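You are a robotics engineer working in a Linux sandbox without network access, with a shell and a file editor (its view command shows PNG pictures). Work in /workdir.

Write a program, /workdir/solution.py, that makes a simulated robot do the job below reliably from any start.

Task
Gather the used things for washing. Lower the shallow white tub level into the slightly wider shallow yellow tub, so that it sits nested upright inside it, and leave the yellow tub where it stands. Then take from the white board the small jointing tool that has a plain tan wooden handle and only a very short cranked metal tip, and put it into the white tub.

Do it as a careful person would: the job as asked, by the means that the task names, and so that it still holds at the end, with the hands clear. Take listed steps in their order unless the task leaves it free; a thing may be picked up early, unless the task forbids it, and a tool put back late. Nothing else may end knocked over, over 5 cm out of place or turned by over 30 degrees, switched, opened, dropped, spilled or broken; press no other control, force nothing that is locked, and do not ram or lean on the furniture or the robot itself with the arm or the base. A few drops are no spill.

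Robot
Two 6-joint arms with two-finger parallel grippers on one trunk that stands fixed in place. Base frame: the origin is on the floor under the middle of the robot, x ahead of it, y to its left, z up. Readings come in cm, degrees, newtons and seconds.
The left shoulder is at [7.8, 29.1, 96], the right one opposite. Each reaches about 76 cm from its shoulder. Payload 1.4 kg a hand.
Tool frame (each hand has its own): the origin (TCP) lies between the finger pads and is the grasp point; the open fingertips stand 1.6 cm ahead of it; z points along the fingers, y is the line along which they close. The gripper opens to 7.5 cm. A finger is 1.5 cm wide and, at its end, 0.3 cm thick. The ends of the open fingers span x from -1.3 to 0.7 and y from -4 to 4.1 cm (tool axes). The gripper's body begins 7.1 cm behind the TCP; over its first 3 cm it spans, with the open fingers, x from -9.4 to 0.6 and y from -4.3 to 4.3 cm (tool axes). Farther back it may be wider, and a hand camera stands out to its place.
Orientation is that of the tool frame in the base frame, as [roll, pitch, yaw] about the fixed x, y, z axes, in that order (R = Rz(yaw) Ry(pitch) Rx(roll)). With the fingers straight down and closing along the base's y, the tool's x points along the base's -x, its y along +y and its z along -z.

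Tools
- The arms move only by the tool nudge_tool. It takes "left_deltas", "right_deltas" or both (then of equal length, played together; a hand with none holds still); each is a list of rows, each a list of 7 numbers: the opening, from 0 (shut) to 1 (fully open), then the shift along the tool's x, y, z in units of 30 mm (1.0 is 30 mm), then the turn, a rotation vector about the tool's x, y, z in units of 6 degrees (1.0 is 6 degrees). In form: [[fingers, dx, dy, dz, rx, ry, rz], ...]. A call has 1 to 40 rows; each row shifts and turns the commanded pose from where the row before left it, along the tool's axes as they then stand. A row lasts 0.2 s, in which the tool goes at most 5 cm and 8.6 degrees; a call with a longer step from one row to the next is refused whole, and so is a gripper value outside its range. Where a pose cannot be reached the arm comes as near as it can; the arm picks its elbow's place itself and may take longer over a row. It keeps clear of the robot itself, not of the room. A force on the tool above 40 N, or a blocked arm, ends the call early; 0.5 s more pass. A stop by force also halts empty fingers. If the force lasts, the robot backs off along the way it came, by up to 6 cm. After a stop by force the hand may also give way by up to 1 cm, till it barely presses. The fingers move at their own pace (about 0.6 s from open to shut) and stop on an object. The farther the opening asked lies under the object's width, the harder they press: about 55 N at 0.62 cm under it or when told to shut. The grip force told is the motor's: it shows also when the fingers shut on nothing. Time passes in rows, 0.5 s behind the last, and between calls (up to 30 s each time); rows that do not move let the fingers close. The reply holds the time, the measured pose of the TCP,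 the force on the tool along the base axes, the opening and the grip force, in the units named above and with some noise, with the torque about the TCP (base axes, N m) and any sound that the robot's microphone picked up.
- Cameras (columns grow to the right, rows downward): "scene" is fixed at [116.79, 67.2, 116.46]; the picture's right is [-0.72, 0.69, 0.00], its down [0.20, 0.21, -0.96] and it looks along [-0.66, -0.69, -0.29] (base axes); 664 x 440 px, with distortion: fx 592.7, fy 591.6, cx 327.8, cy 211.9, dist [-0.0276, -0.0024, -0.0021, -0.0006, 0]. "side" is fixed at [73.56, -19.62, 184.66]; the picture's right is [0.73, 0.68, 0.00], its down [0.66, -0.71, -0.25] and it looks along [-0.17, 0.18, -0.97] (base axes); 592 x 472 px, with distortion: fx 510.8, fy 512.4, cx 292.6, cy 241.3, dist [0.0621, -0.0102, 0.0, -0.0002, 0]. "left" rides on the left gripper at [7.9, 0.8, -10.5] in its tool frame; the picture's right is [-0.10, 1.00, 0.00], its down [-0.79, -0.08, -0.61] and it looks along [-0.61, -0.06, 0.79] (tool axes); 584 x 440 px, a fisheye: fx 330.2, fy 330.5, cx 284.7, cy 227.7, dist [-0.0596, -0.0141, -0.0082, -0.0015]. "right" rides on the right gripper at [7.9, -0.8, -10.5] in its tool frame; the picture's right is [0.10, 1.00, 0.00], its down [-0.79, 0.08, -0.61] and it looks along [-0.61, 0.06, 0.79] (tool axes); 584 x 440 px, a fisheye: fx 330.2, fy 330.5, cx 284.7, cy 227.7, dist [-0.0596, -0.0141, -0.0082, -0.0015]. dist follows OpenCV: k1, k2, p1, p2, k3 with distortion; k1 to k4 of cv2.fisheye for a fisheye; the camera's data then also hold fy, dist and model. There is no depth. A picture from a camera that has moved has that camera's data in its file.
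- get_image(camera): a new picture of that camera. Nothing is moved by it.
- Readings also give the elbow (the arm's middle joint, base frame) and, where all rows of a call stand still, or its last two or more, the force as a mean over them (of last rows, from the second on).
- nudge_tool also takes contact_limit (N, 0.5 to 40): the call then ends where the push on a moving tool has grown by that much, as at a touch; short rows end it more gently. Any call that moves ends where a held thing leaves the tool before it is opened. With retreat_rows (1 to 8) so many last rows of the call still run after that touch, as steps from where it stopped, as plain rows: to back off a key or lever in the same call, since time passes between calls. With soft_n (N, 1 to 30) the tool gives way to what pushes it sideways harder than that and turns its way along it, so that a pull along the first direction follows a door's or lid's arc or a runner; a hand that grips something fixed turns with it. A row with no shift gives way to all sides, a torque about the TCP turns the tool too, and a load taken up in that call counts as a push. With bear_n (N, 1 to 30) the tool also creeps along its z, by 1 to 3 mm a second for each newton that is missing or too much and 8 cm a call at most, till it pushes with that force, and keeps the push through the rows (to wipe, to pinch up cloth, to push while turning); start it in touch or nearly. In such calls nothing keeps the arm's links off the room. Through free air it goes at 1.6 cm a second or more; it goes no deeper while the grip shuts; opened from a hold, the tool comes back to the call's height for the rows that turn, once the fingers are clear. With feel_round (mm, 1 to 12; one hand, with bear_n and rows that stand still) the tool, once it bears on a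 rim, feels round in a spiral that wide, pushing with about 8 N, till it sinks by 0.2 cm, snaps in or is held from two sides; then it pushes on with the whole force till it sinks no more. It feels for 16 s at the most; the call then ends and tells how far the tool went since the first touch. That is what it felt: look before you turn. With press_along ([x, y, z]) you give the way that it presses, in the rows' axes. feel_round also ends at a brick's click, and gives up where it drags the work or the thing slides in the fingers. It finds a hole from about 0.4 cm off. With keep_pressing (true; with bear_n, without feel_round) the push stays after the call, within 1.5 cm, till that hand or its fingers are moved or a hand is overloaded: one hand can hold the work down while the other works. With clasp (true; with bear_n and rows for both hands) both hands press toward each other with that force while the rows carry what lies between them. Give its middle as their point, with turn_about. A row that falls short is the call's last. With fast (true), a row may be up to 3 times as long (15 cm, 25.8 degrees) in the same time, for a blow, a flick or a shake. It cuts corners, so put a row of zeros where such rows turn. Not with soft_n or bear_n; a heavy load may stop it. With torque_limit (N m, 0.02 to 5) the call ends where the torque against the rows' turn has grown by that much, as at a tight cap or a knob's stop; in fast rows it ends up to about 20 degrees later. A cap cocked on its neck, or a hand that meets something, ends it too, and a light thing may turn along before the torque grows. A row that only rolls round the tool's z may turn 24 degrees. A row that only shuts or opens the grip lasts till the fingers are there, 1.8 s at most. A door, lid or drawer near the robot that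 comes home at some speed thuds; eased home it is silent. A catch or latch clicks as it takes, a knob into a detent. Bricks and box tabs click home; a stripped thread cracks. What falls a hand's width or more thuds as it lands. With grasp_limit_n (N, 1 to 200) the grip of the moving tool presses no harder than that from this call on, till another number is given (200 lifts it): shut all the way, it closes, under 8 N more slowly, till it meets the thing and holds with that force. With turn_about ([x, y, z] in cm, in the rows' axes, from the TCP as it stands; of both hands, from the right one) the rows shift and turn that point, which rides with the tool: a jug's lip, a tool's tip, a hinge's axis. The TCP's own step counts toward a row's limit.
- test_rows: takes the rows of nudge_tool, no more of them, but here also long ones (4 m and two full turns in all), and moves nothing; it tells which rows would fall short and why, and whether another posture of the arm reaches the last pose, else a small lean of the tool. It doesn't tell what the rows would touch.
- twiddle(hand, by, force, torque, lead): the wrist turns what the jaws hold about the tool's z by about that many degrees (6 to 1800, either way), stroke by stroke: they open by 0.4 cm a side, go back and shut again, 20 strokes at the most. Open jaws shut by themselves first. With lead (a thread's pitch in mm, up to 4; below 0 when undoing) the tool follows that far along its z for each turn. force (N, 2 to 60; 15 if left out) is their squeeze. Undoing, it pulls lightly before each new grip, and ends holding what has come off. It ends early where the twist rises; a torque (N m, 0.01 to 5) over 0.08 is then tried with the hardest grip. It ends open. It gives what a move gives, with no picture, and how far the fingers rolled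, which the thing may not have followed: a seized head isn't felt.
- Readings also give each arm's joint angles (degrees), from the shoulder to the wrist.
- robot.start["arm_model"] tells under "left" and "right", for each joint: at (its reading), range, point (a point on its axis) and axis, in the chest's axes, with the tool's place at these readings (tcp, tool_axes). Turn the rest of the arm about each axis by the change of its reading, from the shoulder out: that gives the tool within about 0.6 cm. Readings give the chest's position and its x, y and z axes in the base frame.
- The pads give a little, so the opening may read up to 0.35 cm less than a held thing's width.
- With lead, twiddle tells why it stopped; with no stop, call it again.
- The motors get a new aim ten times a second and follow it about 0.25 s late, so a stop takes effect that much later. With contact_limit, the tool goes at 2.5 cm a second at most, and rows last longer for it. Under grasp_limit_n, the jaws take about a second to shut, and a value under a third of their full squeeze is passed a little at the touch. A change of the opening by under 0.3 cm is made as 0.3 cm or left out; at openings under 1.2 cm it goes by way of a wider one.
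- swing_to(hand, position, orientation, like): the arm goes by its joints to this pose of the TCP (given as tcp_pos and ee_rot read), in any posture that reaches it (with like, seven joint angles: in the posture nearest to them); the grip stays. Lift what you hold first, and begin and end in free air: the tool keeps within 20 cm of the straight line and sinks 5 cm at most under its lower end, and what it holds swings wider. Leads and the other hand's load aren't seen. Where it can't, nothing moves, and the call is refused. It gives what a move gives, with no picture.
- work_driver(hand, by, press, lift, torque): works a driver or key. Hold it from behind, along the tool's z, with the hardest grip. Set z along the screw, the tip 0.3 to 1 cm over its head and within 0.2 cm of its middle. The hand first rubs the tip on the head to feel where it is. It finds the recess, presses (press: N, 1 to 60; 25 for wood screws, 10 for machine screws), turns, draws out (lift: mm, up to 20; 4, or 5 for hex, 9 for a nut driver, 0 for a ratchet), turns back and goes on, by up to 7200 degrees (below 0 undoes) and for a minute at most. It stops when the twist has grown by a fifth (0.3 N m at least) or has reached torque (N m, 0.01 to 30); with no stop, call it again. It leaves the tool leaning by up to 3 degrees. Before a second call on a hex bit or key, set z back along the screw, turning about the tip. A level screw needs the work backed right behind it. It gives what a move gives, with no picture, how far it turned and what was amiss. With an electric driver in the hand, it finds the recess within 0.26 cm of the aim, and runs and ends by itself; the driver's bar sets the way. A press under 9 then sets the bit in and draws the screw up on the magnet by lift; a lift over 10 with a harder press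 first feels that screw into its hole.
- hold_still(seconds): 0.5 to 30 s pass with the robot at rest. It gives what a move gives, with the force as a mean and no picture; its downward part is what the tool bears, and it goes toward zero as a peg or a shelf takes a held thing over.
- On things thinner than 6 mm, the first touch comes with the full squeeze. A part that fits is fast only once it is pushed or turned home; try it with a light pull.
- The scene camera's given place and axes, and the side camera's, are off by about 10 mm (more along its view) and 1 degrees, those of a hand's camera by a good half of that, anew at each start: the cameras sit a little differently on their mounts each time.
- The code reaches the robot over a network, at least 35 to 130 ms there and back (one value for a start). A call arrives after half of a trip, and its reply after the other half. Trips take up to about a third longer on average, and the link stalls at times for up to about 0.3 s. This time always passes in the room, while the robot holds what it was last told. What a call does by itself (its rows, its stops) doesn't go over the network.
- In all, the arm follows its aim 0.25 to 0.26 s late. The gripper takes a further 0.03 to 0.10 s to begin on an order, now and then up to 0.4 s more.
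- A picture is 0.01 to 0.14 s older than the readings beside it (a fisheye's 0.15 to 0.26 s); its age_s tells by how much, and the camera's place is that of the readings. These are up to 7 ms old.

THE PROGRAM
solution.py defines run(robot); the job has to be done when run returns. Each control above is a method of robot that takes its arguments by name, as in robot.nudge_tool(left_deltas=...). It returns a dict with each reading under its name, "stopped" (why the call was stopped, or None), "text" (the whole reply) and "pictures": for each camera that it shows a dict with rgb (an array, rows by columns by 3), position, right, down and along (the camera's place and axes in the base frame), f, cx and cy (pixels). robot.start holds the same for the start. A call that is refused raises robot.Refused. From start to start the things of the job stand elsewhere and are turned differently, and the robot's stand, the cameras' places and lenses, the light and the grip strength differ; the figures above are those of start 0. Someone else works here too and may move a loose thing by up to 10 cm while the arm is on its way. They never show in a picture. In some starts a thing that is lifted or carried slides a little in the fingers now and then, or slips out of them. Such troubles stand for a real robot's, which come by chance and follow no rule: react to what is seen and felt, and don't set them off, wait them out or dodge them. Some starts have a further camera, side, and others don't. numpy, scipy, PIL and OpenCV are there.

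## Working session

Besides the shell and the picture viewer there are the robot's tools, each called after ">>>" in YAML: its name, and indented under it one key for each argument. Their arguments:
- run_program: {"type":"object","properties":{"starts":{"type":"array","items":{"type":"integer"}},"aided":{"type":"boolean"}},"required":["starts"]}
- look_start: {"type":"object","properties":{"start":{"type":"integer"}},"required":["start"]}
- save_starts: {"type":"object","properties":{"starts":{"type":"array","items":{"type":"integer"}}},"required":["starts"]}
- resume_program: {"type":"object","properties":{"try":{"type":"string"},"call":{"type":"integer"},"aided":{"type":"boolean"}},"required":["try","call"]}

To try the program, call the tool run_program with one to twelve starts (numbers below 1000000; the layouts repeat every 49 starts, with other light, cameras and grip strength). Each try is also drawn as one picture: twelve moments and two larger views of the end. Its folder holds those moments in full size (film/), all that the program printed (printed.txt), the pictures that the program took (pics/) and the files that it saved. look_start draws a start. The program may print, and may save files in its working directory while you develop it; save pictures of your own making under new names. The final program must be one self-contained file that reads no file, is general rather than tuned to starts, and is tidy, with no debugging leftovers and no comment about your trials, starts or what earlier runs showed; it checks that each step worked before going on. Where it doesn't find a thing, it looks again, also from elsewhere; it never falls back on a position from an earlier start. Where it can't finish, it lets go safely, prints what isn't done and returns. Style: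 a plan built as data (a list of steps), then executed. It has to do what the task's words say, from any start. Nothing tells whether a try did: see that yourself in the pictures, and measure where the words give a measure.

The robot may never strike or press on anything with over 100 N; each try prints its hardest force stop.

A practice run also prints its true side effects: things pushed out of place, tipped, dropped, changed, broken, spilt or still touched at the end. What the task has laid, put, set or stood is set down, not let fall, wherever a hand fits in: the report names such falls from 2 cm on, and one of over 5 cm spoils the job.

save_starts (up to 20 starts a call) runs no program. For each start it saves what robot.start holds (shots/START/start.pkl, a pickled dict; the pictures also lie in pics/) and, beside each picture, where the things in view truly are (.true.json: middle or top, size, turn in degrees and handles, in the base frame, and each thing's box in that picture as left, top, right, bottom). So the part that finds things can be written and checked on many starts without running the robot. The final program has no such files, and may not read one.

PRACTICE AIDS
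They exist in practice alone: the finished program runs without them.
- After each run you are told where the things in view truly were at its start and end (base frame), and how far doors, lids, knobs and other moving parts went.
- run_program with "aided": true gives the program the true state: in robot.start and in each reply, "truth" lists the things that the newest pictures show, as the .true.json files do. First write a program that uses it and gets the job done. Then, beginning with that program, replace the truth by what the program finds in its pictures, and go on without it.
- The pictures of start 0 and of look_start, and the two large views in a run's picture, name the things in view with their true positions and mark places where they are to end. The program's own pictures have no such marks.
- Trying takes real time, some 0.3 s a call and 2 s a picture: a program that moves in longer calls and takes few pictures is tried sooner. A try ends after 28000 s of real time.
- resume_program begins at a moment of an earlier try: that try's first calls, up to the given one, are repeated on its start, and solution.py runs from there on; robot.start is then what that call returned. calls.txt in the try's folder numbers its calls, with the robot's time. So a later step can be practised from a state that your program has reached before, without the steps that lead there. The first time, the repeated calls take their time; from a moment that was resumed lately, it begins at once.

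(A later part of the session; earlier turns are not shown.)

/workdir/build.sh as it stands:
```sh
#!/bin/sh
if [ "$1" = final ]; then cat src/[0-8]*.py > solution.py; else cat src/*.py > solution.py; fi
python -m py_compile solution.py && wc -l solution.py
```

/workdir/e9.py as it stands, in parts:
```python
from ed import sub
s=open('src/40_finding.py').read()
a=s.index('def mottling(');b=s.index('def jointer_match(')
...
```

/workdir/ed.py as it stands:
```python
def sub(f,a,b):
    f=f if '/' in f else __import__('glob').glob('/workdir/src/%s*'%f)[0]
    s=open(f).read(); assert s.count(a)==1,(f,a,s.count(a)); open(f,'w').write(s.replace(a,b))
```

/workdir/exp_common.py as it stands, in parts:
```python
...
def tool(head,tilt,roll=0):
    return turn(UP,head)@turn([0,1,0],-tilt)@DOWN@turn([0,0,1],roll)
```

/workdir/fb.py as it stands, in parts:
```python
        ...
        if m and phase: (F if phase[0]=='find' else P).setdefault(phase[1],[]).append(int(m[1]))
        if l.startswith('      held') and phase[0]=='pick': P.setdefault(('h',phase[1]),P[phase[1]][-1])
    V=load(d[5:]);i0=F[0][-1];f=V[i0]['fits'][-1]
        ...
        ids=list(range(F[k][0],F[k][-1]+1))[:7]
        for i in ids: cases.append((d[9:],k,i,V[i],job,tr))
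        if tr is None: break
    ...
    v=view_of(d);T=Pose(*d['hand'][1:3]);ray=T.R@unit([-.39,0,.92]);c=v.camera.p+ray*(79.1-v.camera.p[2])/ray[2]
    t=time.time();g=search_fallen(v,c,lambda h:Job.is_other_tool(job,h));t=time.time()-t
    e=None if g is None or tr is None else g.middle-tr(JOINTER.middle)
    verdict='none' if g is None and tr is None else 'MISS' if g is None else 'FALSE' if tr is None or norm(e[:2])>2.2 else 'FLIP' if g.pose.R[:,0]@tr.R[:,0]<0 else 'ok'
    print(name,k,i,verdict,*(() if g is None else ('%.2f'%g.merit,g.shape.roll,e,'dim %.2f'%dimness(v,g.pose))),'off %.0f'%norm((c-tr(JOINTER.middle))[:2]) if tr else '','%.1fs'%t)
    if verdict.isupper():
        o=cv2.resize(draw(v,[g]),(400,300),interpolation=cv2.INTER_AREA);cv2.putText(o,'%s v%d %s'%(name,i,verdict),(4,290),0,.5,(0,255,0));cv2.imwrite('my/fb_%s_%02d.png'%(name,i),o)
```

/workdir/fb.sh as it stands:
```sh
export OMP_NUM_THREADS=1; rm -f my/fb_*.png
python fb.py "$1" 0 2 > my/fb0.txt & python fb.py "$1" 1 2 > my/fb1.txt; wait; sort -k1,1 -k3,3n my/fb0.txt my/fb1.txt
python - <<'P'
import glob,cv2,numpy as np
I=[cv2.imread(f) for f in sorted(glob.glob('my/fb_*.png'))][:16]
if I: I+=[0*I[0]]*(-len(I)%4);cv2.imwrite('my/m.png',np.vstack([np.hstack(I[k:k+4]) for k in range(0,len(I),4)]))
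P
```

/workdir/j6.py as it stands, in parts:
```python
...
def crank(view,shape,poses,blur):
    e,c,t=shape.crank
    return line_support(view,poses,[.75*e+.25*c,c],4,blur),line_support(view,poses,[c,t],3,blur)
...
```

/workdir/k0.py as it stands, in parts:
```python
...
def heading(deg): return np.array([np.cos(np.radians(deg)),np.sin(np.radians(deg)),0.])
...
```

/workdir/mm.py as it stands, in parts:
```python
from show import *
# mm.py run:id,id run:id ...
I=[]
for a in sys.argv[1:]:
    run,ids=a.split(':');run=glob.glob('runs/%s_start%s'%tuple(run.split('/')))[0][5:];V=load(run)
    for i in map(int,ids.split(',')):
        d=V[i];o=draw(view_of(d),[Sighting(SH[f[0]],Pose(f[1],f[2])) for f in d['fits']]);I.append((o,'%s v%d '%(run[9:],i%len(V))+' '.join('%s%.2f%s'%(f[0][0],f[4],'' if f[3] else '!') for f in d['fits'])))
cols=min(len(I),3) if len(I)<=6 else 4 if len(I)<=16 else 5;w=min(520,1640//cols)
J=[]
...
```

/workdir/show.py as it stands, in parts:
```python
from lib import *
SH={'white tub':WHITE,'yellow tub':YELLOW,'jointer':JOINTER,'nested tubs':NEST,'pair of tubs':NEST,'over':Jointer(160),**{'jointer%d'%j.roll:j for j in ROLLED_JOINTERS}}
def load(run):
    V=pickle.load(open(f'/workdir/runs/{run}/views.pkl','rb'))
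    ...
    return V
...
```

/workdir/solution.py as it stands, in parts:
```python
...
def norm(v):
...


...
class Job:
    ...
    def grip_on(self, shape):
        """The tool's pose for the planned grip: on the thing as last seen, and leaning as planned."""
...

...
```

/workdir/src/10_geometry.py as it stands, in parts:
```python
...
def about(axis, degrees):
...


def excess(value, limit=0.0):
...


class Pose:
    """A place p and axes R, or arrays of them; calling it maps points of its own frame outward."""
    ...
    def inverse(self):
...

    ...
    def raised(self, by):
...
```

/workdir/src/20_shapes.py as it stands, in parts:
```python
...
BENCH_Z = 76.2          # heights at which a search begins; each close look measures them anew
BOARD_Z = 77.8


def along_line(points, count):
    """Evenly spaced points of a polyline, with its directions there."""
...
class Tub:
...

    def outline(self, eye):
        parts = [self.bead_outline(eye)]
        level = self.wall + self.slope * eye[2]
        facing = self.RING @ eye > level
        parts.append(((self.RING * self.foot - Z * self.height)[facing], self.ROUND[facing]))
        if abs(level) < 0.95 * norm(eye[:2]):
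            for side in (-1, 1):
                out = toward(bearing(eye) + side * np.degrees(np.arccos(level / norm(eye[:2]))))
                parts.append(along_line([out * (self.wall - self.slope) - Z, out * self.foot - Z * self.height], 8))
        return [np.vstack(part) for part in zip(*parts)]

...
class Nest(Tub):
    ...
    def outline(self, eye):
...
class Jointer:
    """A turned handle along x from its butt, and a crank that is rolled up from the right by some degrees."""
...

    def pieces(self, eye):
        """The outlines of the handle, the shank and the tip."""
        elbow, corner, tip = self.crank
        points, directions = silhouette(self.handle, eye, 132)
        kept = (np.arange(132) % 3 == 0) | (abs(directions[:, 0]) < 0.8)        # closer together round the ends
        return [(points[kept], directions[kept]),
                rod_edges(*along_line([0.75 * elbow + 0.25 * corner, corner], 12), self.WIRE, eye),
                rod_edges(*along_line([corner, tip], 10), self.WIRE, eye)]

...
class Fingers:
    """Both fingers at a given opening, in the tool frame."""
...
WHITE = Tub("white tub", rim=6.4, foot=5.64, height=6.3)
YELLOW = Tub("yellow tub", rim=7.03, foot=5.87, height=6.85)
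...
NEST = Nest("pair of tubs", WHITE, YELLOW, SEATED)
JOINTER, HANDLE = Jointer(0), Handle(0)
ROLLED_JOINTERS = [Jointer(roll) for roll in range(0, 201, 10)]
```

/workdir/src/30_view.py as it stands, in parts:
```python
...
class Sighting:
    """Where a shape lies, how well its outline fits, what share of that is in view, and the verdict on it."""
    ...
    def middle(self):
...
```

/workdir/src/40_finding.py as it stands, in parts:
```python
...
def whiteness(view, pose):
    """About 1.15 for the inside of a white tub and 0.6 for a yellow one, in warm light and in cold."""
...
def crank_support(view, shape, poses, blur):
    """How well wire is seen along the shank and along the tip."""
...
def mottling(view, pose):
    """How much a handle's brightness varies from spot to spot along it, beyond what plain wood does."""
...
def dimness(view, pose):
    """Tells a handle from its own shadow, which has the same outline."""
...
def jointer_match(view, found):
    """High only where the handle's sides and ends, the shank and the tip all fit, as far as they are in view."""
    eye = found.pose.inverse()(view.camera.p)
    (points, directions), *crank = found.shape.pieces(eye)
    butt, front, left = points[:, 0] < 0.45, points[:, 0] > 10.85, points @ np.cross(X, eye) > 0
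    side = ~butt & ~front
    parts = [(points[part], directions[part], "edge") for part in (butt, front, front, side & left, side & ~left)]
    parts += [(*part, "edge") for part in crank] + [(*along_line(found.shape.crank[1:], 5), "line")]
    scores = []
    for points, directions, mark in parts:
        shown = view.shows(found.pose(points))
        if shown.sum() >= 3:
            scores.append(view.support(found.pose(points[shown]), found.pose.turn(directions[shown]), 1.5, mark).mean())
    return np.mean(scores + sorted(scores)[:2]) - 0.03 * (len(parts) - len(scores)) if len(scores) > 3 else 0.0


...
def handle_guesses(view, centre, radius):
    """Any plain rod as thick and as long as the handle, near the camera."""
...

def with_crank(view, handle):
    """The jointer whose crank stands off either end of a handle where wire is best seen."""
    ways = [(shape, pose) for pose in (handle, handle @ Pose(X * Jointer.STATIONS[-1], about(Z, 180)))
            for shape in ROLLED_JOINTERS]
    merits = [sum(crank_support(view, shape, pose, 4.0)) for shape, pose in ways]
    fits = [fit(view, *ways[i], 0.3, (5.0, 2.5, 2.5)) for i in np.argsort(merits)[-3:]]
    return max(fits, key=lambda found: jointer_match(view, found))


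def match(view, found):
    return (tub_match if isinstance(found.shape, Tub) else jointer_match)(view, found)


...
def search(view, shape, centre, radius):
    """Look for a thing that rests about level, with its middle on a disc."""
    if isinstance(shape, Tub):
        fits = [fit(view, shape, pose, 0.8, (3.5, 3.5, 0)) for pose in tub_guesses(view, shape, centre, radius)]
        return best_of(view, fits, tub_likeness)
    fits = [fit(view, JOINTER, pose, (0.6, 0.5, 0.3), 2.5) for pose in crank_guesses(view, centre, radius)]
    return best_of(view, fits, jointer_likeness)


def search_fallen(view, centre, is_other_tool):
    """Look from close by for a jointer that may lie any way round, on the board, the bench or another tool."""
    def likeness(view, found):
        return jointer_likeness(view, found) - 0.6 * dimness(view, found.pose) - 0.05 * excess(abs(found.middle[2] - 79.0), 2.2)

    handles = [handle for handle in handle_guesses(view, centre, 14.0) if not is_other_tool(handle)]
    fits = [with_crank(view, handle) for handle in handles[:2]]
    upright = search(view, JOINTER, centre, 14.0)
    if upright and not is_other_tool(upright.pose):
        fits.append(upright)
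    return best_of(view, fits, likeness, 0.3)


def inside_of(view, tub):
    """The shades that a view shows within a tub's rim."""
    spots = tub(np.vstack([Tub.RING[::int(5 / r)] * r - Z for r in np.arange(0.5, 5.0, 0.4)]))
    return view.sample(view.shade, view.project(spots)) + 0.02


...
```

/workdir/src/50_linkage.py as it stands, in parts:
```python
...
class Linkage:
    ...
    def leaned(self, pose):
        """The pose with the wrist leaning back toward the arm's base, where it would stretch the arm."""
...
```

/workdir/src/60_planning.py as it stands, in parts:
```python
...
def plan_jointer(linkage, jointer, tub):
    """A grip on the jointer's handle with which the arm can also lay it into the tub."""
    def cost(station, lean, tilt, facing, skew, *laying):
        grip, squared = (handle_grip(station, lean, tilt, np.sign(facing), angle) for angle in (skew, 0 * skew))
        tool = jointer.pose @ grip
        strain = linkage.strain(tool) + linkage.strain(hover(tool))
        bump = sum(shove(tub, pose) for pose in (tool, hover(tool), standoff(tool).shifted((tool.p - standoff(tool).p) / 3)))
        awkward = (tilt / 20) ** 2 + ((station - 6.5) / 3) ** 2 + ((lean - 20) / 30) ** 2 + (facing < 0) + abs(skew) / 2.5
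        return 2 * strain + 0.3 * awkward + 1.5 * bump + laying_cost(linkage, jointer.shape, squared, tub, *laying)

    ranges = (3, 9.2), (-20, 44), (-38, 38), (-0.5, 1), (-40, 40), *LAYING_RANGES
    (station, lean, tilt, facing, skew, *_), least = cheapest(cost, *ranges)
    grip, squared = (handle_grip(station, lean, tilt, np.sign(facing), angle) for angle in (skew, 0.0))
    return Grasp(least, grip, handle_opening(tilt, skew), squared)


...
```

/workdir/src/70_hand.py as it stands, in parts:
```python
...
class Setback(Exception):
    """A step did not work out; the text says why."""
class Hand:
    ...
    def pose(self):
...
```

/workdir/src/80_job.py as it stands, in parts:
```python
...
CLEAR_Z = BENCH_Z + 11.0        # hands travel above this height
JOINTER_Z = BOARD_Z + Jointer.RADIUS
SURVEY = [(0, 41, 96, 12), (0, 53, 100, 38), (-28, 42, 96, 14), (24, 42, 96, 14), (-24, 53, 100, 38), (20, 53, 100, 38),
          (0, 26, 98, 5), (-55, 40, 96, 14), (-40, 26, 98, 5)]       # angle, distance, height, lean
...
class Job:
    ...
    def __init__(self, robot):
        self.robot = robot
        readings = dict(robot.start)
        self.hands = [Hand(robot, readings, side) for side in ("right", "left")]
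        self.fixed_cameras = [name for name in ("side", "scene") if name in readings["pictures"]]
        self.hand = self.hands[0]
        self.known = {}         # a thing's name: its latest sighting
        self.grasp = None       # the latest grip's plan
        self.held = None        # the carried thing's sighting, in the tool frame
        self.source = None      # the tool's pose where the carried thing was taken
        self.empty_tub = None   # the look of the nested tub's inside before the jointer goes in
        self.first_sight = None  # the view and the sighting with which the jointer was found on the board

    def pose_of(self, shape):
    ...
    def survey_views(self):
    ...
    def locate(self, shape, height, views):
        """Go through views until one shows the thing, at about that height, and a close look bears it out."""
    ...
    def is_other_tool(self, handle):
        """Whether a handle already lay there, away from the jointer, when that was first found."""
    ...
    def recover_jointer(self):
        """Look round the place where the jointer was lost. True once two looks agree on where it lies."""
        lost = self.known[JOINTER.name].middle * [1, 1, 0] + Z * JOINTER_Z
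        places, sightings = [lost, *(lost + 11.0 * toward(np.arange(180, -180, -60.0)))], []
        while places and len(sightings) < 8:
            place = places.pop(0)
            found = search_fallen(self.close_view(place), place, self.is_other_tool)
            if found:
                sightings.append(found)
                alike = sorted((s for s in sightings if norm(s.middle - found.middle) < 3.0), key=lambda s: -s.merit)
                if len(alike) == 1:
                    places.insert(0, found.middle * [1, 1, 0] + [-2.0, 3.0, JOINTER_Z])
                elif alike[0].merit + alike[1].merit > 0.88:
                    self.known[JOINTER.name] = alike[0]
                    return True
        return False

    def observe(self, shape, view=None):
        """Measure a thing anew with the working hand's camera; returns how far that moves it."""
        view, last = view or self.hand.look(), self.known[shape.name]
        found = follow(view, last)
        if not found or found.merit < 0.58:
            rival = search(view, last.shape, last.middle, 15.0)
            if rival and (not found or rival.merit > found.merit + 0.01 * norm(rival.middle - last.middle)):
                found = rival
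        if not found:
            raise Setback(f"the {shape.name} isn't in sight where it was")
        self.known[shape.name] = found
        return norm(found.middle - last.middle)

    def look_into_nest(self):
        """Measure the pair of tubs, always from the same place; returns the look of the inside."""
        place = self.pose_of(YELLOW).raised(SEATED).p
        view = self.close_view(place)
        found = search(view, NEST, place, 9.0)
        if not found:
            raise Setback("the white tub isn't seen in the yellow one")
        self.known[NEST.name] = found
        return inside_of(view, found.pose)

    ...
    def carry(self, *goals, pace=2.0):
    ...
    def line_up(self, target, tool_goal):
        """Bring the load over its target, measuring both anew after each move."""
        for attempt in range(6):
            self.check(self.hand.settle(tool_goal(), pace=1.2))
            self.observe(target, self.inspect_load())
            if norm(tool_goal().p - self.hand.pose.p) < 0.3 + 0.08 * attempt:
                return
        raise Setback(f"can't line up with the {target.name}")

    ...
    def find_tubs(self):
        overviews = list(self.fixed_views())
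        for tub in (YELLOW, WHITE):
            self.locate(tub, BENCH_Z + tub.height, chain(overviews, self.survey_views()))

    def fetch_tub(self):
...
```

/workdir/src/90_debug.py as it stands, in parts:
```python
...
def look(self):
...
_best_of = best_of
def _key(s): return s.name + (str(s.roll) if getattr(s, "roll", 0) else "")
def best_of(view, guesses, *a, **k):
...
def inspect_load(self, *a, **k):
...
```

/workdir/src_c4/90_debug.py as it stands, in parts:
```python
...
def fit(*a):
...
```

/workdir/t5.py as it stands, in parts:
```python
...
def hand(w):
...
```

```bash
cd /workdir && OMP_NUM_THREADS=1 python mm.py 024/23:17,18,19,20,21,22,23,24 024/13:33,34,35,36,37 024/1:44,82,88
```

```text
(no output)
```

View /workdir/my/m.png

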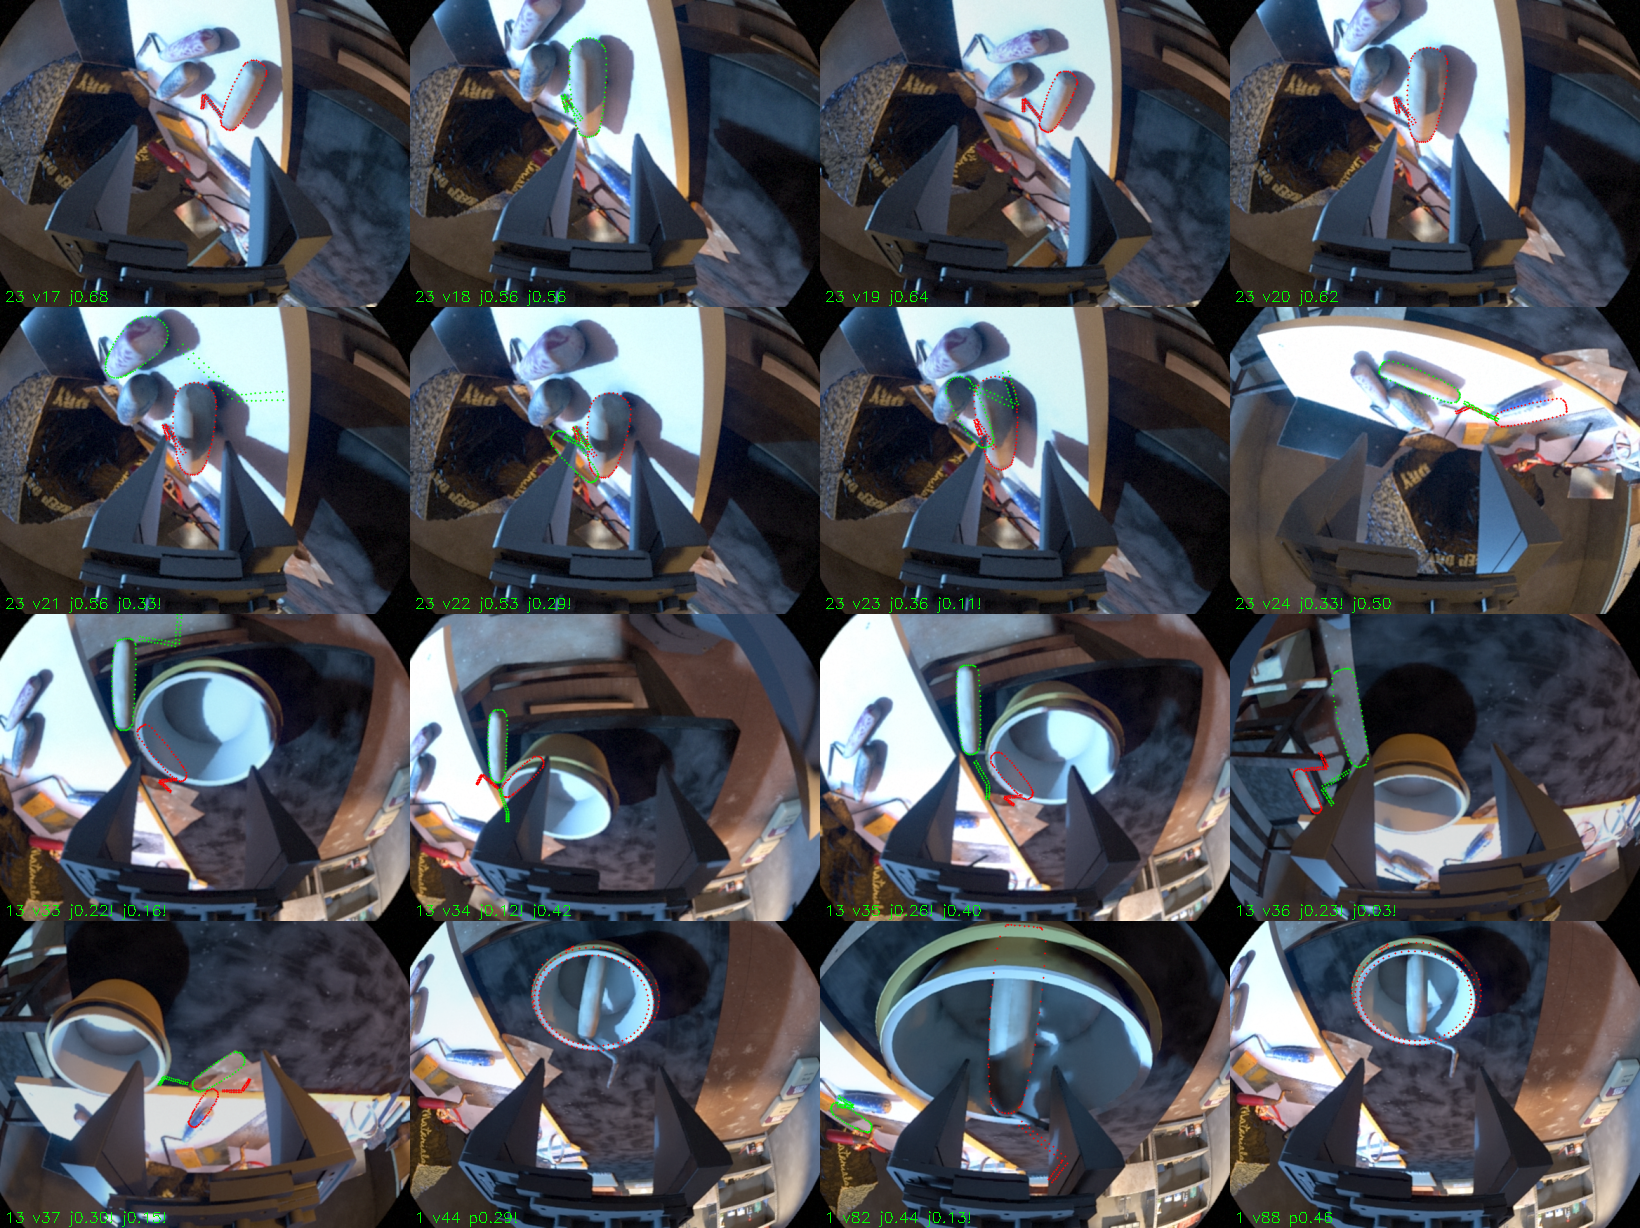

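```bash
cd /workdir && python - <<'E'
import glob,re,numpy as np
rows={}
for f in sorted(glob.glob('runs/*/debug.txt')):
    if int(f[5:8])<14: continue
    s=int(f.split('start')[1].split('/')[0]);ph=''
    for l in open(f):
        if l.startswith('=='): ph=l[3:].strip()
        m=re.match(r'  v(\d+) (white tub|yellow tub|pair of tubs|nested tubs) (OK|NO) .*score ([\d.]+) seen ([\d.]+).*col ([\d.]+)',l)
        if m and float(m[4])>.55 and float(m[5])>.9:
            k=m[2][0] if m[2][0] in 'wy' else 'n' if 'nested' in ph else 'j' if 'lies' in ph else None
            if k and (k in 'nj' or 'find' in ph): rows.setdefault(s,{}).setdefault(k,[]).append(float(m[6]))
for s in sorted(rows): print(s,' '.join('%s %.2f-%.2f'%(k,min(rows[s][k]),max(rows[s][k])) for k in 'ywnj' if k in rows[s]))
E
```

```text
0 y 0.68-0.73 w 1.17-1.28 n 1.18-1.24 j 1.13-1.14
1 y 0.40-0.63 w 1.08-1.23 n 0.90-0.92 j 0.82-0.96
8 y 0.28-0.69 w 0.99-1.16 n 0.99-1.04 j 0.95-1.05
9 y 0.73-0.73 w 1.26-1.27 n 0.99-1.05 j 0.88-0.95
11 y 0.63-0.81 w 1.16-1.18 n 1.20-1.20 j 1.10-1.10
12 y 0.61-0.61 w 1.13-1.13 n 1.07-1.07 j 1.07-1.07
13 y 0.43-0.51 w 1.15-1.18 n 0.94-0.94 j 0.92-0.98
15 y 0.61-0.75 w 1.20-1.29 n 1.19-1.19 j 1.11-1.11
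18 y 0.37-0.65 w 1.20-1.25 n 1.11-1.11 j 0.99-1.11
21 y 0.57-0.63 w 1.17-1.18 n 1.18-1.18 j 1.09-1.09
23 y 0.39-0.59 w 1.11-1.19 n 0.94-0.96
26 y 0.49-0.70 w 1.20-1.21 n 1.21-1.21 j 1.16-1.16
28 y 0.36-0.55 w 1.14-1.24 n 1.04-1.04 j 0.95-1.01
32 y 0.41-0.66 w 1.16-1.26 n 1.24-1.29 j 1.18-1.29
35 y 0.44-0.77 w 1.17-1.29 n 1.21-1.23 j 1.10-1.10
37 y 0.41-0.74 w 1.14-1.21 n 1.20-1.20 j 1.07-1.07
41 y 0.40-0.78 w 1.21-1.24 n 1.17-1.18 j 1.07-1.19
44 y 0.37-0.67 w 1.18-1.21 n 0.99-1.02 j 0.90-1.02
45 y 0.32-0.63 w 1.17-1.22 n 1.11-1.11 j 1.12-1.12
46 y 0.37-0.58 w 1.04-1.11 n 0.98-0.98 j 0.92-0.92
47 y 0.43-0.64 w 1.19-1.22 n 1.14-1.19 j 1.03-1.15
```

```bash
cd /workdir && cat > e12.py <<'E'
from ed import sub
# shapes
sub('20','''    def outline(self, eye):
        return self.pieces(eye)[0]
''','''    def pieces(self, eye):
        return super().pieces(eye)[:1]
''')
# finding
sub('40','''    parts += [(*part, "edge") for part in crank] + [(*along_line(found.shape.crank[1:], 5), "line")]
''','''    if crank:
        parts += [(*part, "edge") for part in crank] + [(*along_line(found.shape.crank[1:], 5), "line")]
''')
sub('40','''        return best_of(view, fits, tub_likeness)
''','''        return best_of(view, fits, tub_match if shape is NEST else tub_likeness)
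''')
s=open('src/40_finding.py').read()
a=s.index('def with_crank(');b=s.index('def match(')
s=s[:a]+'''def reversed_handle(pose):
    return pose @ Pose(X * Jointer.STATIONS[-1], about(Z, 180))


def with_crank(view, handle, heading):
    """The jointer whose crank stands off a handle where wire is best seen; the handle alone if none is.

    In doubt the crank is taken to be at the end that lies toward the heading.
    """
    likely, unlikely = sorted((handle, reversed_handle(handle)), key=lambda pose: -pose.R[:, 0] @ heading)
    ways = [(shape, pose) for pose in (likely, unlikely) for shape in ROLLED_JOINTERS]
    merits = [sum(crank_support(view, shape, pose, 4.0)) for shape, pose in ways]
    fits = [fit(view, *ways[i], 0.3, (5.0, 2.5, 2.5)) for i in np.argsort(merits)[-3:]] + [fit(view, HANDLE, likely, 0.1, 1.0)]
    return max(fits, key=lambda found: whole_match(view, found) - 0.06 * (found.pose.R[:, 0] @ heading < 0))


def whole_match(view, found):
    return jointer_match(view, found) - 0.17 * (found.shape is HANDLE)


'''+s[b:]
a=s.index('def search_fallen(');b=s.index('def inside_of(')
s=s[:a]+'''def search_fallen(view, centre, heading, is_other_tool):
    """Look from close by for a jointer that may lie any way round, on the board, the bench or another tool."""
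    def likeness(view, found):
        return (whole_match(view, found) - 15 * mottling(view, found.pose) - 0.6 * dimness(view, found.pose)
                - 0.05 * excess(abs(found.middle[2] - JOINTER_Z), 2.5))

    handles = [handle for handle in handle_guesses(view, centre, 14.0) if not is_other_tool(handle)]
    fits = [with_crank(view, handle, heading) for handle in handles[:2]]
    upright = search(view, JOINTER, centre, 14.0)
    if upright and not is_other_tool(upright.pose):
        fits.append(upright)
    return best_of(view, fits, likeness, 0.33)


'''+s[b:]
open('src/40_finding.py','w').write(s)
sub('80','''JOINTER_Z = BOARD_Z + Jointer.RADIUS
''','')
sub('20','''BOARD_Z = 77.8
''','''JOINTER_Z = 79.1
''')
# job
sub('80','''        lost = self.known[JOINTER.name].middle * [1, 1, 0] + Z * JOINTER_Z
''','''        lost, heading = self.known[JOINTER.name].middle * [1, 1, 0] + Z * JOINTER_Z, self.pose_of(JOINTER).R[:, 0]
''')
sub('80','place, self.is_other_tool)','place, heading, self.is_other_tool)')
sub('80','''        """Measure the pair of tubs, always from the same place; returns the look of the inside."""''','''        """Measure the pair of tubs, always from the same place; returns the view."""''')
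sub('80','''        if not found:
            raise Setback("the white tub isn't seen in the yellow one")
        self.known[NEST.name] = found
        return inside_of(view, found.pose)
''','''        if not found or (whiteness(view, found.pose) or 0.0) < self.bare_yellow + 0.2:
            raise Setback("the white tub isn't seen in the yellow one")
        self.known[NEST.name] = found
        return inside_of(view, found.pose)
''')
sub('80','''always from the same place; returns the view."""''','''always from the same place; returns the look of the inside."""''')
sub('80','''        for tub in (YELLOW, WHITE):
            self.locate(tub, BENCH_Z + tub.height, chain(overviews, self.survey_views()))
''','''        view = self.locate(YELLOW, BENCH_Z + YELLOW.height, chain(overviews, self.survey_views()))
        self.bare_yellow = whiteness(view, self.pose_of(YELLOW)) or 0.6
        self.locate(WHITE, BENCH_Z + WHITE.height, chain(overviews, self.survey_views()))
''')
sub('80','''        self.empty_tub = None ''','''        self.bare_yellow = None  # the whiteness of the yellow tub's inside
        self.empty_tub = None ''')
sub('80','''        self.inspect_load()
        self.carry(self.hand.pose.raised(2.0), self.hand.linkage.leaned(self.hand.pose.raised(4.0)))
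        self.inspect_load()
''','''        hand = self.hand
        self.carry(hand.pose.raised(2.0), hand.linkage.leaned(hand.pose.raised(4.0)))
        self.inspect_load()
        if self.held.shape is HANDLE:
            handle = hand.pose @ self.held.pose
            found = with_crank(hand.look(), handle, handle.R[:, 0])
            self.held = Sighting(found.shape, hand.pose.inverse() @ found.pose)
''')
# planner
sub('60','''        awkward = (tilt / 20)''','''        balls = tool(Fingers.WRIST_BALLS[:, :3])[..., 2] - Fingers.WRIST_BALLS[:, 3]
        bump += 2 * excess(jointer.middle[2], balls.min(-1)) + excess(lean, 44) / 8
        awkward = (tilt / 20)''')
sub('60','return 2 * strain + 0.3 * awkward + 1.5 * bump','return 4 * strain + 0.3 * awkward + 1.5 * bump')
sub('60','ranges = (3, 9.2), (-20, 44),','ranges = (3, 9.2), (-20, 58),')
E
python e12.py && sed -i 's/search_fallen(v,c,lambda/search_fallen(v,c,toward(bearing(job.first_sight[1].pose.R[:,0])),lambda/' fb.py && sed -i "s/'over':Jointer(160),/'over':Jointer(160),'handle':HANDLE,/" show.py && sed -i 's/def _key(s): return s.name/def _key(s): return "handle" if s is HANDLE else s.name/' src/90_debug.py && OMP_NUM_THREADS=1 python t12.py | sed -n '2p;4p;8,10p;16,19p'; python - <<'E'
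s=open('/workdir/fb.py').read()
s=s.replace('''        m=re.match(r'== (find|pick) (\\d)',l)
        if m: phase=(m[1],int(m[2]))
''','''        m=re.match(r'== (find|pick) (\\d)',l)
        if m: phase=(m[1],int(m[2]))
        elif l.startswith('== find the jointer'): kk=max(F,default=-1)+1;phase=('find',kk)
        elif l.startswith('== pick up the jointer'): phase=('pick',kk)
        elif l.startswith('==') and 'DROP' not in l: phase=None
''').replace("if l.startswith('      held') and phase[0]=='pick'","if l.startswith('      held') and phase and phase[0]=='pick'")
s=s.replace("g.shape.roll,e","'H' if g.shape is HANDLE else g.shape.roll,e").replace("cases.append((d[9:],","cases.append((d[6:8]+'/'+d[14:],").replace("'my/fb_%s_%02d.png'%(name,i)","'my/fb_%s_%02d.png'%(name.replace('/','_'),i)")
open('/workdir/fb.py','w').write(s)
E
sh fb.sh '022_*,023_start1*,023_start4*,023_start8,024_start13,024_start28,024_start32,024_start44' | awk '{print $1,$3,$4,$5,$6}' | paste -sd'|' | fold -w 200
```

```text
(1, 0, 0, 0) 0.3 [ 7. 26.  1.  1.  0.] sp 4.2 shove 0.0| sp 20.3 drop 0.2 [ 27.  29. -10.   1.   0.] 0.7s
(8, 0, 0, 0) 5.4 [ 9. 18. -9.  1.  0.] sp 3.2 shove 0.0| sp 1.7 drop 1.9 [107.  46. -34.   1.   3.] 0.5s
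(23, 0, 0, 0) 3.2 [  7.  34. -38.   1.   0.] sp 2.6 shove 0.0| sp 34.4 drop 1.5 [23. 29. 17.  1.  0.] 0.5s
(26, 0, 0, 0) 1.6 [  8.  25. -30.   1.   0.] sp 3.1 shove 0.0| sp 25.2 drop 0.7 [40. 35.  7.  1.  0.] 0.5s
(32, 0, 0, 0) 3.1 [  7.  32. -38.   1.  -0.] sp 2.5 shove 0.0| sp 31.1 drop 1.3 [54. 31. 17.  1.  0.] 0.5s
(32, 2.5, 0, 26) 7.2 [  6.  44. -38.  -0.  33.] sp 2.0 shove 0.0| sp 4.7 drop 0.5 [-114.   33.    2.    1.    1.] 0.5s
(23, 4, 0, 0) 12.3 [  3.  39. -38.   1.  -6.] sp 1.4 shove 0.0| sp 35.4 drop 3.1 [ 1. 25. 38.  1.  1.] 0.7s
(23, 4, 0, 20) 14.1 [  3.  47. -38.  -0.  40.] sp 0.8 shove 0.0| sp 13.2 drop 0.8 [-158.   36.   18.    1.   -0.] 0.7s
(26, 6, 0, 10) 7.1 [  5.  44. -38.  -0.  36.] sp 2.4 shove 0.0| sp 11.2 drop 0.6 [180.  34.   5.   1.   0.] 0.7s
22/1 10 ok 0.62 0|22/1 11 FALSE 0.42 120|22/1 12 ok 0.54 0|22/1 13 ok 0.59 10|22/1 14 ok 0.62 0|22/1 15 ok 0.67 10|22/1 16 ok 0.64 0|22/1 28 FALSE 0.33 100|22/1 29 FALSE 0.38 160|22/1 30 none 4.9s |22
/1 31 none 5.4s |22/1 32 none 5.2s |22/1 33 FALSE 0.35 H|22/1 34 none 4.1s |22/10 13 ok 0.59 10|22/10 14 MISS off 10|22/10 15 FALSE 0.43 0|22/10 16 ok 0.62 10|22/10 17 ok 0.51 0|22/10 18 ok 0.54 0|22/
10 19 ok 0.56 0|22/10 29 none 5.8s |22/10 30 none 5.5s |22/10 31 FALSE 0.34 150|22/10 32 FALSE 0.34 80|22/10 33 none 5.6s |22/10 34 none 5.1s |22/10 35 FALSE 0.48 120|22/17 9 ok 0.54 0|22/17 10 ok 0.5
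7 H|22/17 17 ok 0.36 10|22/17 18 MISS off 14|22/17 19 ok 0.65 10|22/17 20 ok 0.44 0|22/17 27 none 6.8s |22/17 28 none 6.9s |22/17 29 none 6.6s |22/17 30 none 8.7s |22/17 31 none 7.5s |22/17 32 none 6.
9s |22/17 33 none 6.3s |22/26 13 ok 0.75 10|22/26 14 ok 0.72 0|22/26 23 ok 0.65 0|22/26 24 ok 0.63 10|22/26 33 ok 0.76 190|22/26 34 ok 0.75 190|22/26 42 ok 0.60 H|22/26 43 ok 0.60 H|23/1 22 ok 0.56 0|
23/1 23 ok 0.54 0|23/1 31 ok 0.59 H|23/1 32 ok 0.59 H|23/1 33 MISS off 12|23/1 34 MISS off 13|23/1 35 MISS off 13|23/1 36 FALSE 0.46 50|23/1 37 ok 0.66 H|23/13 23 ok 0.67 10|23/13 24 ok 0.66 0|23/13 3
2 ok 0.58 40|23/13 33 ok 0.51 20|23/41 22 ok 0.68 10|23/41 23 ok 0.72 10|23/41 30 ok 0.54 10|23/41 31 ok 0.65 20|23/44 26 ok 0.70 0|23/44 27 ok 0.71 10|23/44 35 none 6.5s |23/44 36 none 5.9s |23/44 37
 none 6.3s |23/44 38 none 8.1s |23/44 39 none 7.5s |23/44 40 none 8.3s |23/44 41 none 7.4s |23/8 30 ok 0.70 10|23/8 31 ok 0.66 0|24/13 24 ok 0.56 0|24/13 25 ok 0.55 0|24/13 33 FALSE 0.47 H|24/13 34 FA
LSE 0.55 140|24/13 35 FALSE 0.47 H|24/13 36 none 6.7s |24/13 37 none 7.2s |24/13 38 none 7.3s |24/13 39 FALSE 0.51 H|24/28 24 ok 0.61 0|24/28 25 ok 0.60 0|24/28 32 ok 0.78 190|24/28 33 ok 0.74 H|24/32
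 25 ok 0.69 10|24/32 26 ok 0.68 0|24/32 34 ok 0.53 200|24/32 35 ok 0.54 190|24/32 36 ok 0.57 200|24/32 37 ok 0.59 190|24/44 24 ok 0.71 0|24/44 25 ok 0.60 0|24/44 33 ok 0.64 0|24/44 34 ok 0.65 0
```

View /workdir/my/m.png

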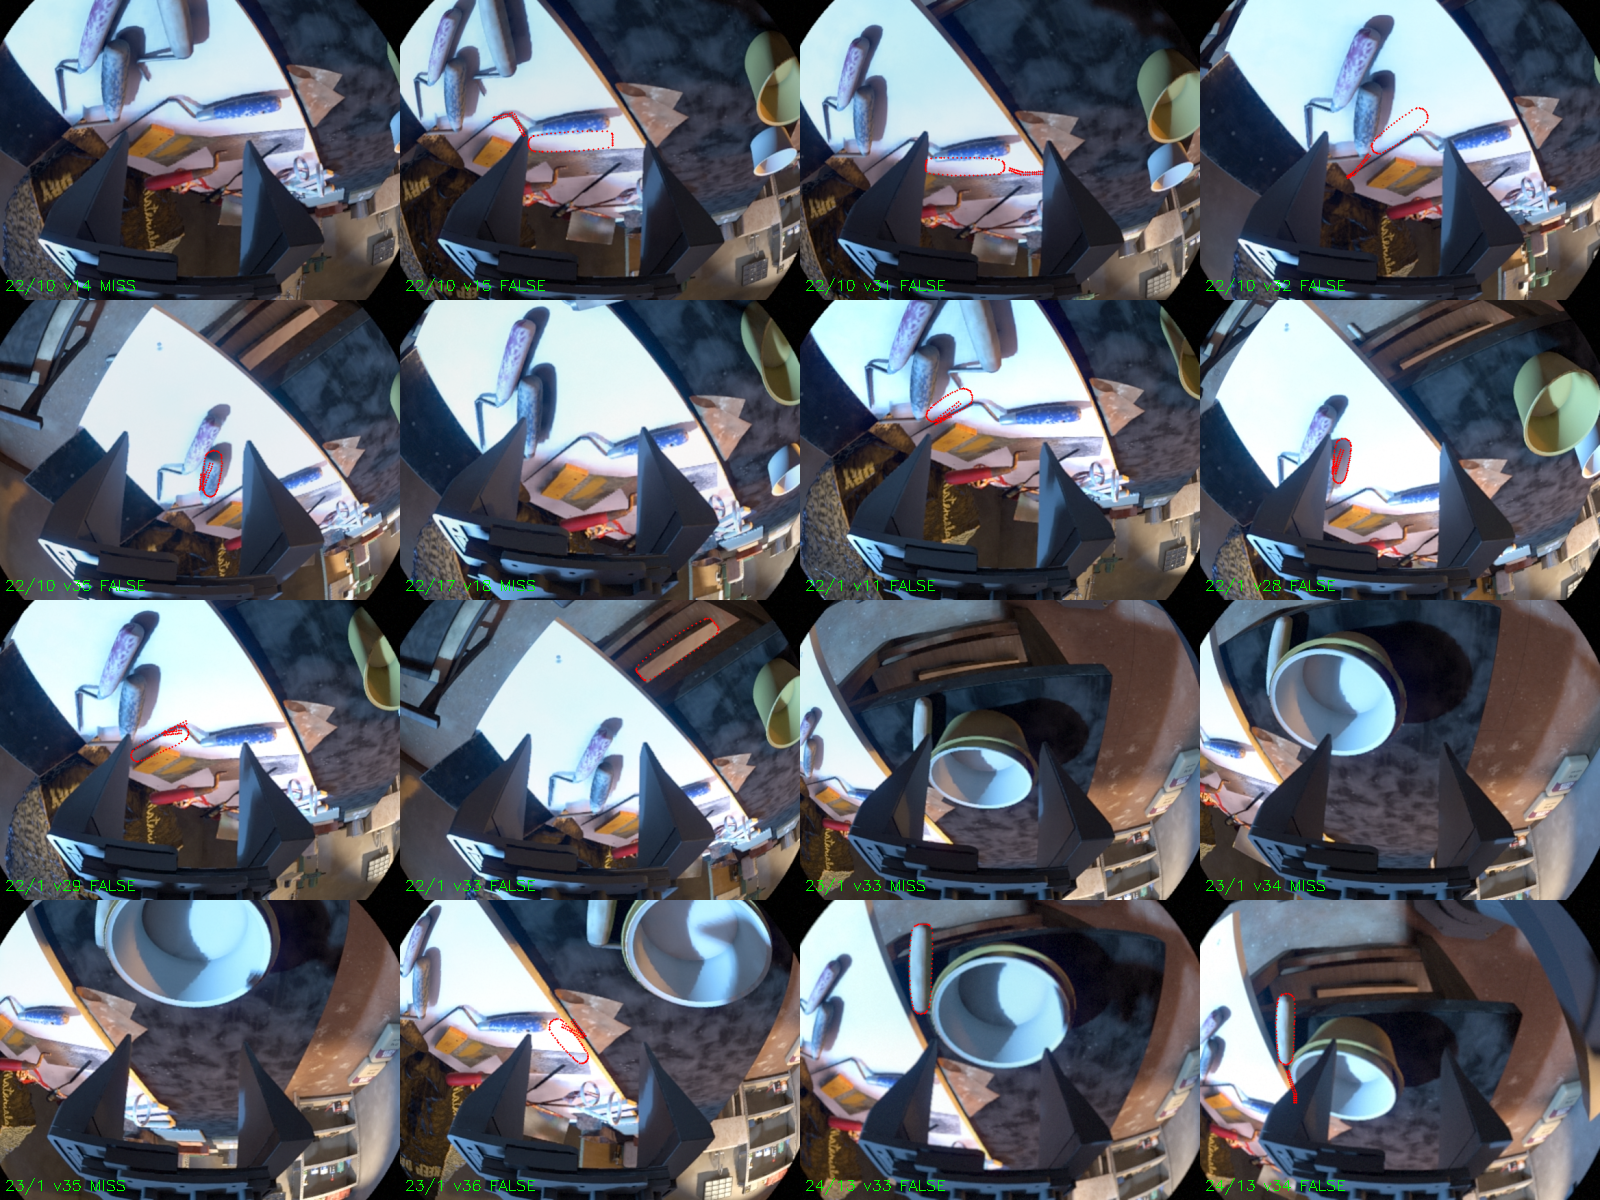

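```bash
cd /workdir && cat > e13.py <<'E'
from ed import sub
sub('40','''        return (whole_match(view, found) - 15 * mottling(view, found.pose) - 0.6 * dimness(view, found.pose)
                - 0.05 * excess(abs(found.middle[2] - JOINTER_Z), 2.5))
''','''        return (min(whole_match(view, found), jointer_match(view, Sighting(HANDLE, found.pose)))
                - 15 * mottling(view, found.pose) - 0.6 * dimness(view, found.pose)
                - 0.05 * excess(abs(found.middle[2] - JOINTER_Z), 2.5))
''')
sub('80','> 0.88:','> 0.92:')
sub('80','''                if norm(station(self.grip_on(shape)).p - hand.pose.p) < tolerance:
''','''                miss = hand.pose.inverse()(station(self.grip_on(shape)).p)
                if abs(miss * [0.6, 1.0, 1.0]).max() < tolerance:
''')
E
python e13.py; sh fb.sh '022_*,023_start1,024_start13' | awk '{print $1,$3,$4,$5,$6}' | grep -v none | paste -sd'|' | fold -w 200;  ./build.sh && cat x_drop.py >> solution.py
```

```text
22/1 10 ok 0.62 0|22/1 11 MISS off 9|22/1 12 ok 0.54 0|22/1 13 ok 0.59 10|22/1 14 ok 0.58 0|22/1 15 ok 0.67 10|22/1 16 ok 0.64 0|22/1 28 FALSE 0.33 100|22/1 29 FALSE 0.35 200|22/1 33 FALSE 0.35 H|22/1
0 13 ok 0.59 10|22/10 14 MISS off 10|22/10 15 FALSE 0.42 0|22/10 16 ok 0.62 10|22/10 17 ok 0.51 0|22/10 18 ok 0.54 0|22/10 19 ok 0.56 0|22/10 35 FALSE 0.48 120|22/17 9 ok 0.54 0|22/17 10 ok 0.57 H|22/
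17 17 ok 0.36 10|22/17 18 MISS off 14|22/17 19 ok 0.59 10|22/17 20 ok 0.39 10|22/26 13 ok 0.75 10|22/26 14 ok 0.72 0|22/26 23 ok 0.56 0|22/26 24 ok 0.55 0|22/26 33 ok 0.76 190|22/26 34 ok 0.75 190|22/
26 42 ok 0.60 H|22/26 43 ok 0.60 H|23/1 22 ok 0.48 0|23/1 23 ok 0.46 0|23/1 31 ok 0.59 H|23/1 32 ok 0.59 H|23/1 33 MISS off 12|23/1 34 MISS off 13|23/1 35 MISS off 13|23/1 36 FALSE 0.34 50|23/1 37 ok 
0.66 H|24/13 24 ok 0.55 0|24/13 25 ok 0.55 0|24/13 33 FALSE 0.47 H|24/13 34 FALSE 0.55 140|24/13 35 FALSE 0.47 H|24/13 39 FALSE 0.51 H
1495 solution.py
```

>>> run_program:
  starts: [13,23,4,46]
  aided: true

```text
start 13: the program ran to its end; ended at 315 s after 141 calls; force stops 0; side effects: none; picture: runs/025_start13/film.png
truly, at the start (base frame, cm): adhesive tub middle [65.5, 21.0, 79.4], turned -58.0 degrees; mortar tub middle [43.9, -8.5, 79.7], turned -152.0 degrees; short jointer middle [55.9, -25.2, 79.2], turned 22.0 degrees
truly, at the end (base frame, cm): adhesive tub middle [43.7, -8.6, 80.7], turned -77.0 degrees; mortar tub middle [43.6, -8.8, 79.7], turned -153.0 degrees; short jointer middle [46.1, -9.0, 82.5], turned 37.0 degrees; pointing jointer middle [60.8, -35.6, 79.2], turned -13.0 degrees
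truly, parts that move: safety drawer slides from 0 (shut) to 330 (open) mm: 0 at the start, 0 to 0 on the way, 0 at the end
Setback in 'pick up the jointer': stopped in row 5 (right hand): the held thing left the tool; the commanded pose is now the measured one
Setback in 'pick up the jointer': stopped in row 6 (right hand): the held thing left the tool; the commanded pose is now the measured one
Setback in 'lay it into the white tub': practice drop
Setback in 'see that it lies in the tub': the white tub still looks empty
Setback in 'lay it into the white tub': practice drop
Setback in 'see that it lies in the tub': the white tub still looks empty
Done: the tubs are nested and the jointer lies in the white one.
cpu 112 views 48

start 23: the program ran to its end; ended at 499 s after 177 calls; force stops 0; side effects: short jointer on the floor; picture: runs/025_start23/film.png
truly, at the start (base frame, cm): adhesive tub middle [48.6, 24.2, 79.4], turned 132.0 degrees; mortar tub middle [39.5, -18.9, 79.7], turned 166.0 degrees; short jointer middle [77.4, -23.3, 79.2], turned 67.0 degrees
truly, at the end (base frame, cm): adhesive tub middle [39.7, -18.7, 80.7], turned 100.0 degrees; mortar tub middle [39.8, -18.6, 79.7], turned 166.0 degrees; short jointer middle [84.0, -32.9, 1.2], turned 96.0 degrees
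truly, parts that move: safety drawer slides from 0 (shut) to 330 (open) mm: 0 at the start, 0 to 0 on the way, 0 at the end; fixings drawer slides from 0 (shut) to 330 (open) mm: 0 at the start, 0 to 0 on the way, 0 at the end
Setback in 'pick up the jointer': stopped in row 4 (right hand): the held thing left the tool; the commanded pose is now the measured one
Setback in 'lay it into the white tub': practice drop
Setback in 'see that it lies in the tub': the white tub still looks empty
Setback in 'lay it into the white tub': practice drop
Setback in 'see that it lies in the tub': the white tub still looks empty
Setback in 'pick up the jointer': the jointer isn't in sight where it was
Setback in 'pick up the jointer': the jointer isn't in sight where it was
Setback in 'pick up the jointer': the jointer isn't in sight where it was
Setback in 'pick up the jointer': the jointer isn't in sight where it was
Setback in 'pick up the jointer': the jointer isn't in sight where it was
Not done: put the jointer into the white tub
cpu 248 views 67

start 4: the program ran to its end; ended at 349 s after 162 calls; force stops 0; side effects: none; picture: runs/025_start4/film.png
truly, at the start (base frame, cm): adhesive tub middle [62.2, 16.4, 79.4], turned 58.0 degrees; mortar tub middle [44.3, -7.6, 79.7], turned 36.0 degrees; short jointer middle [63.0, -32.3, 79.2], turned 22.0 degrees
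truly, at the end (base frame, cm): adhesive tub middle [41.4, -4.2, 80.7], turned 37.0 degrees; mortar tub middle [41.3, -4.3, 79.7], turned 34.0 degrees; short jointer middle [44.3, -0.9, 80.5], turned 32.0 degrees
truly, parts that move: safety drawer slides from 0 (shut) to 330 (open) mm: 0 at the start, 0 to 0 on the way, 0 at the end
Setback in 'lay it into the white tub': practice drop
Setback in 'see that it lies in the tub': the white tub still looks empty
Setback in 'lay it into the white tub': practice drop
Setback in 'see that it lies in the tub': the white tub still looks empty
Setback in 'lay it into the white tub': stopped in row 6 (right hand): the held thing left the tool; the commanded pose is now the measured one
Setback in 'see that it lies in the tub': the white tub still looks empty
Done: the tubs are nested and the jointer lies in the white one.
cpu 130 views 60

start 46: the program ran to its end; ended at 228 s after 110 calls; force stops 0; side effects: none; picture: runs/025_start46/film.png
truly, at the start (base frame, cm): adhesive tub middle [43.6, 18.2, 79.4], turned 63.0 degrees; mortar tub middle [34.7, -17.4, 79.7], turned 163.0 degrees; short jointer middle [72.4, -28.3, 79.2], turned 67.0 degrees; fixings drawer middle [48.5, 49.2, 63.4], slid to 0.0 (shut 0.0, open 33.0); tan rag middle [61.3, -6.4, 76.5], its own corners [[63.8, 2.8, 76.9], [55.9, -9.4, 76.3], [64.0, -15.2, 76.7], [56.0, -3.2, 76.3]], 62% lying open
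truly, at the end (base frame, cm): adhesive tub middle [34.7, -17.5, 80.7], turned 31.0 degrees; mortar tub middle [34.7, -17.4, 79.7], turned 163.0 degrees; short jointer middle [36.7, -18.6, 82.7], turned 19.0 degrees
truly, parts that move: fixings drawer slides from 0 (shut) to 330 (open) mm: 0 at the start, 0 to 0 on the way, 0 at the end; safety drawer slides from 0 (shut) to 330 (open) mm: 0 at the start, 0 to 0 on the way, 0 at the end
Setback in 'lay it into the white tub': practice drop
Setback in 'see that it lies in the tub': the white tub still looks empty
Setback in 'lay it into the white tub': practice drop
Setback in 'see that it lies in the tub': the white tub still looks empty
Done: the tubs are nested and the jointer lies in the white one.
cpu 71 views 40
```

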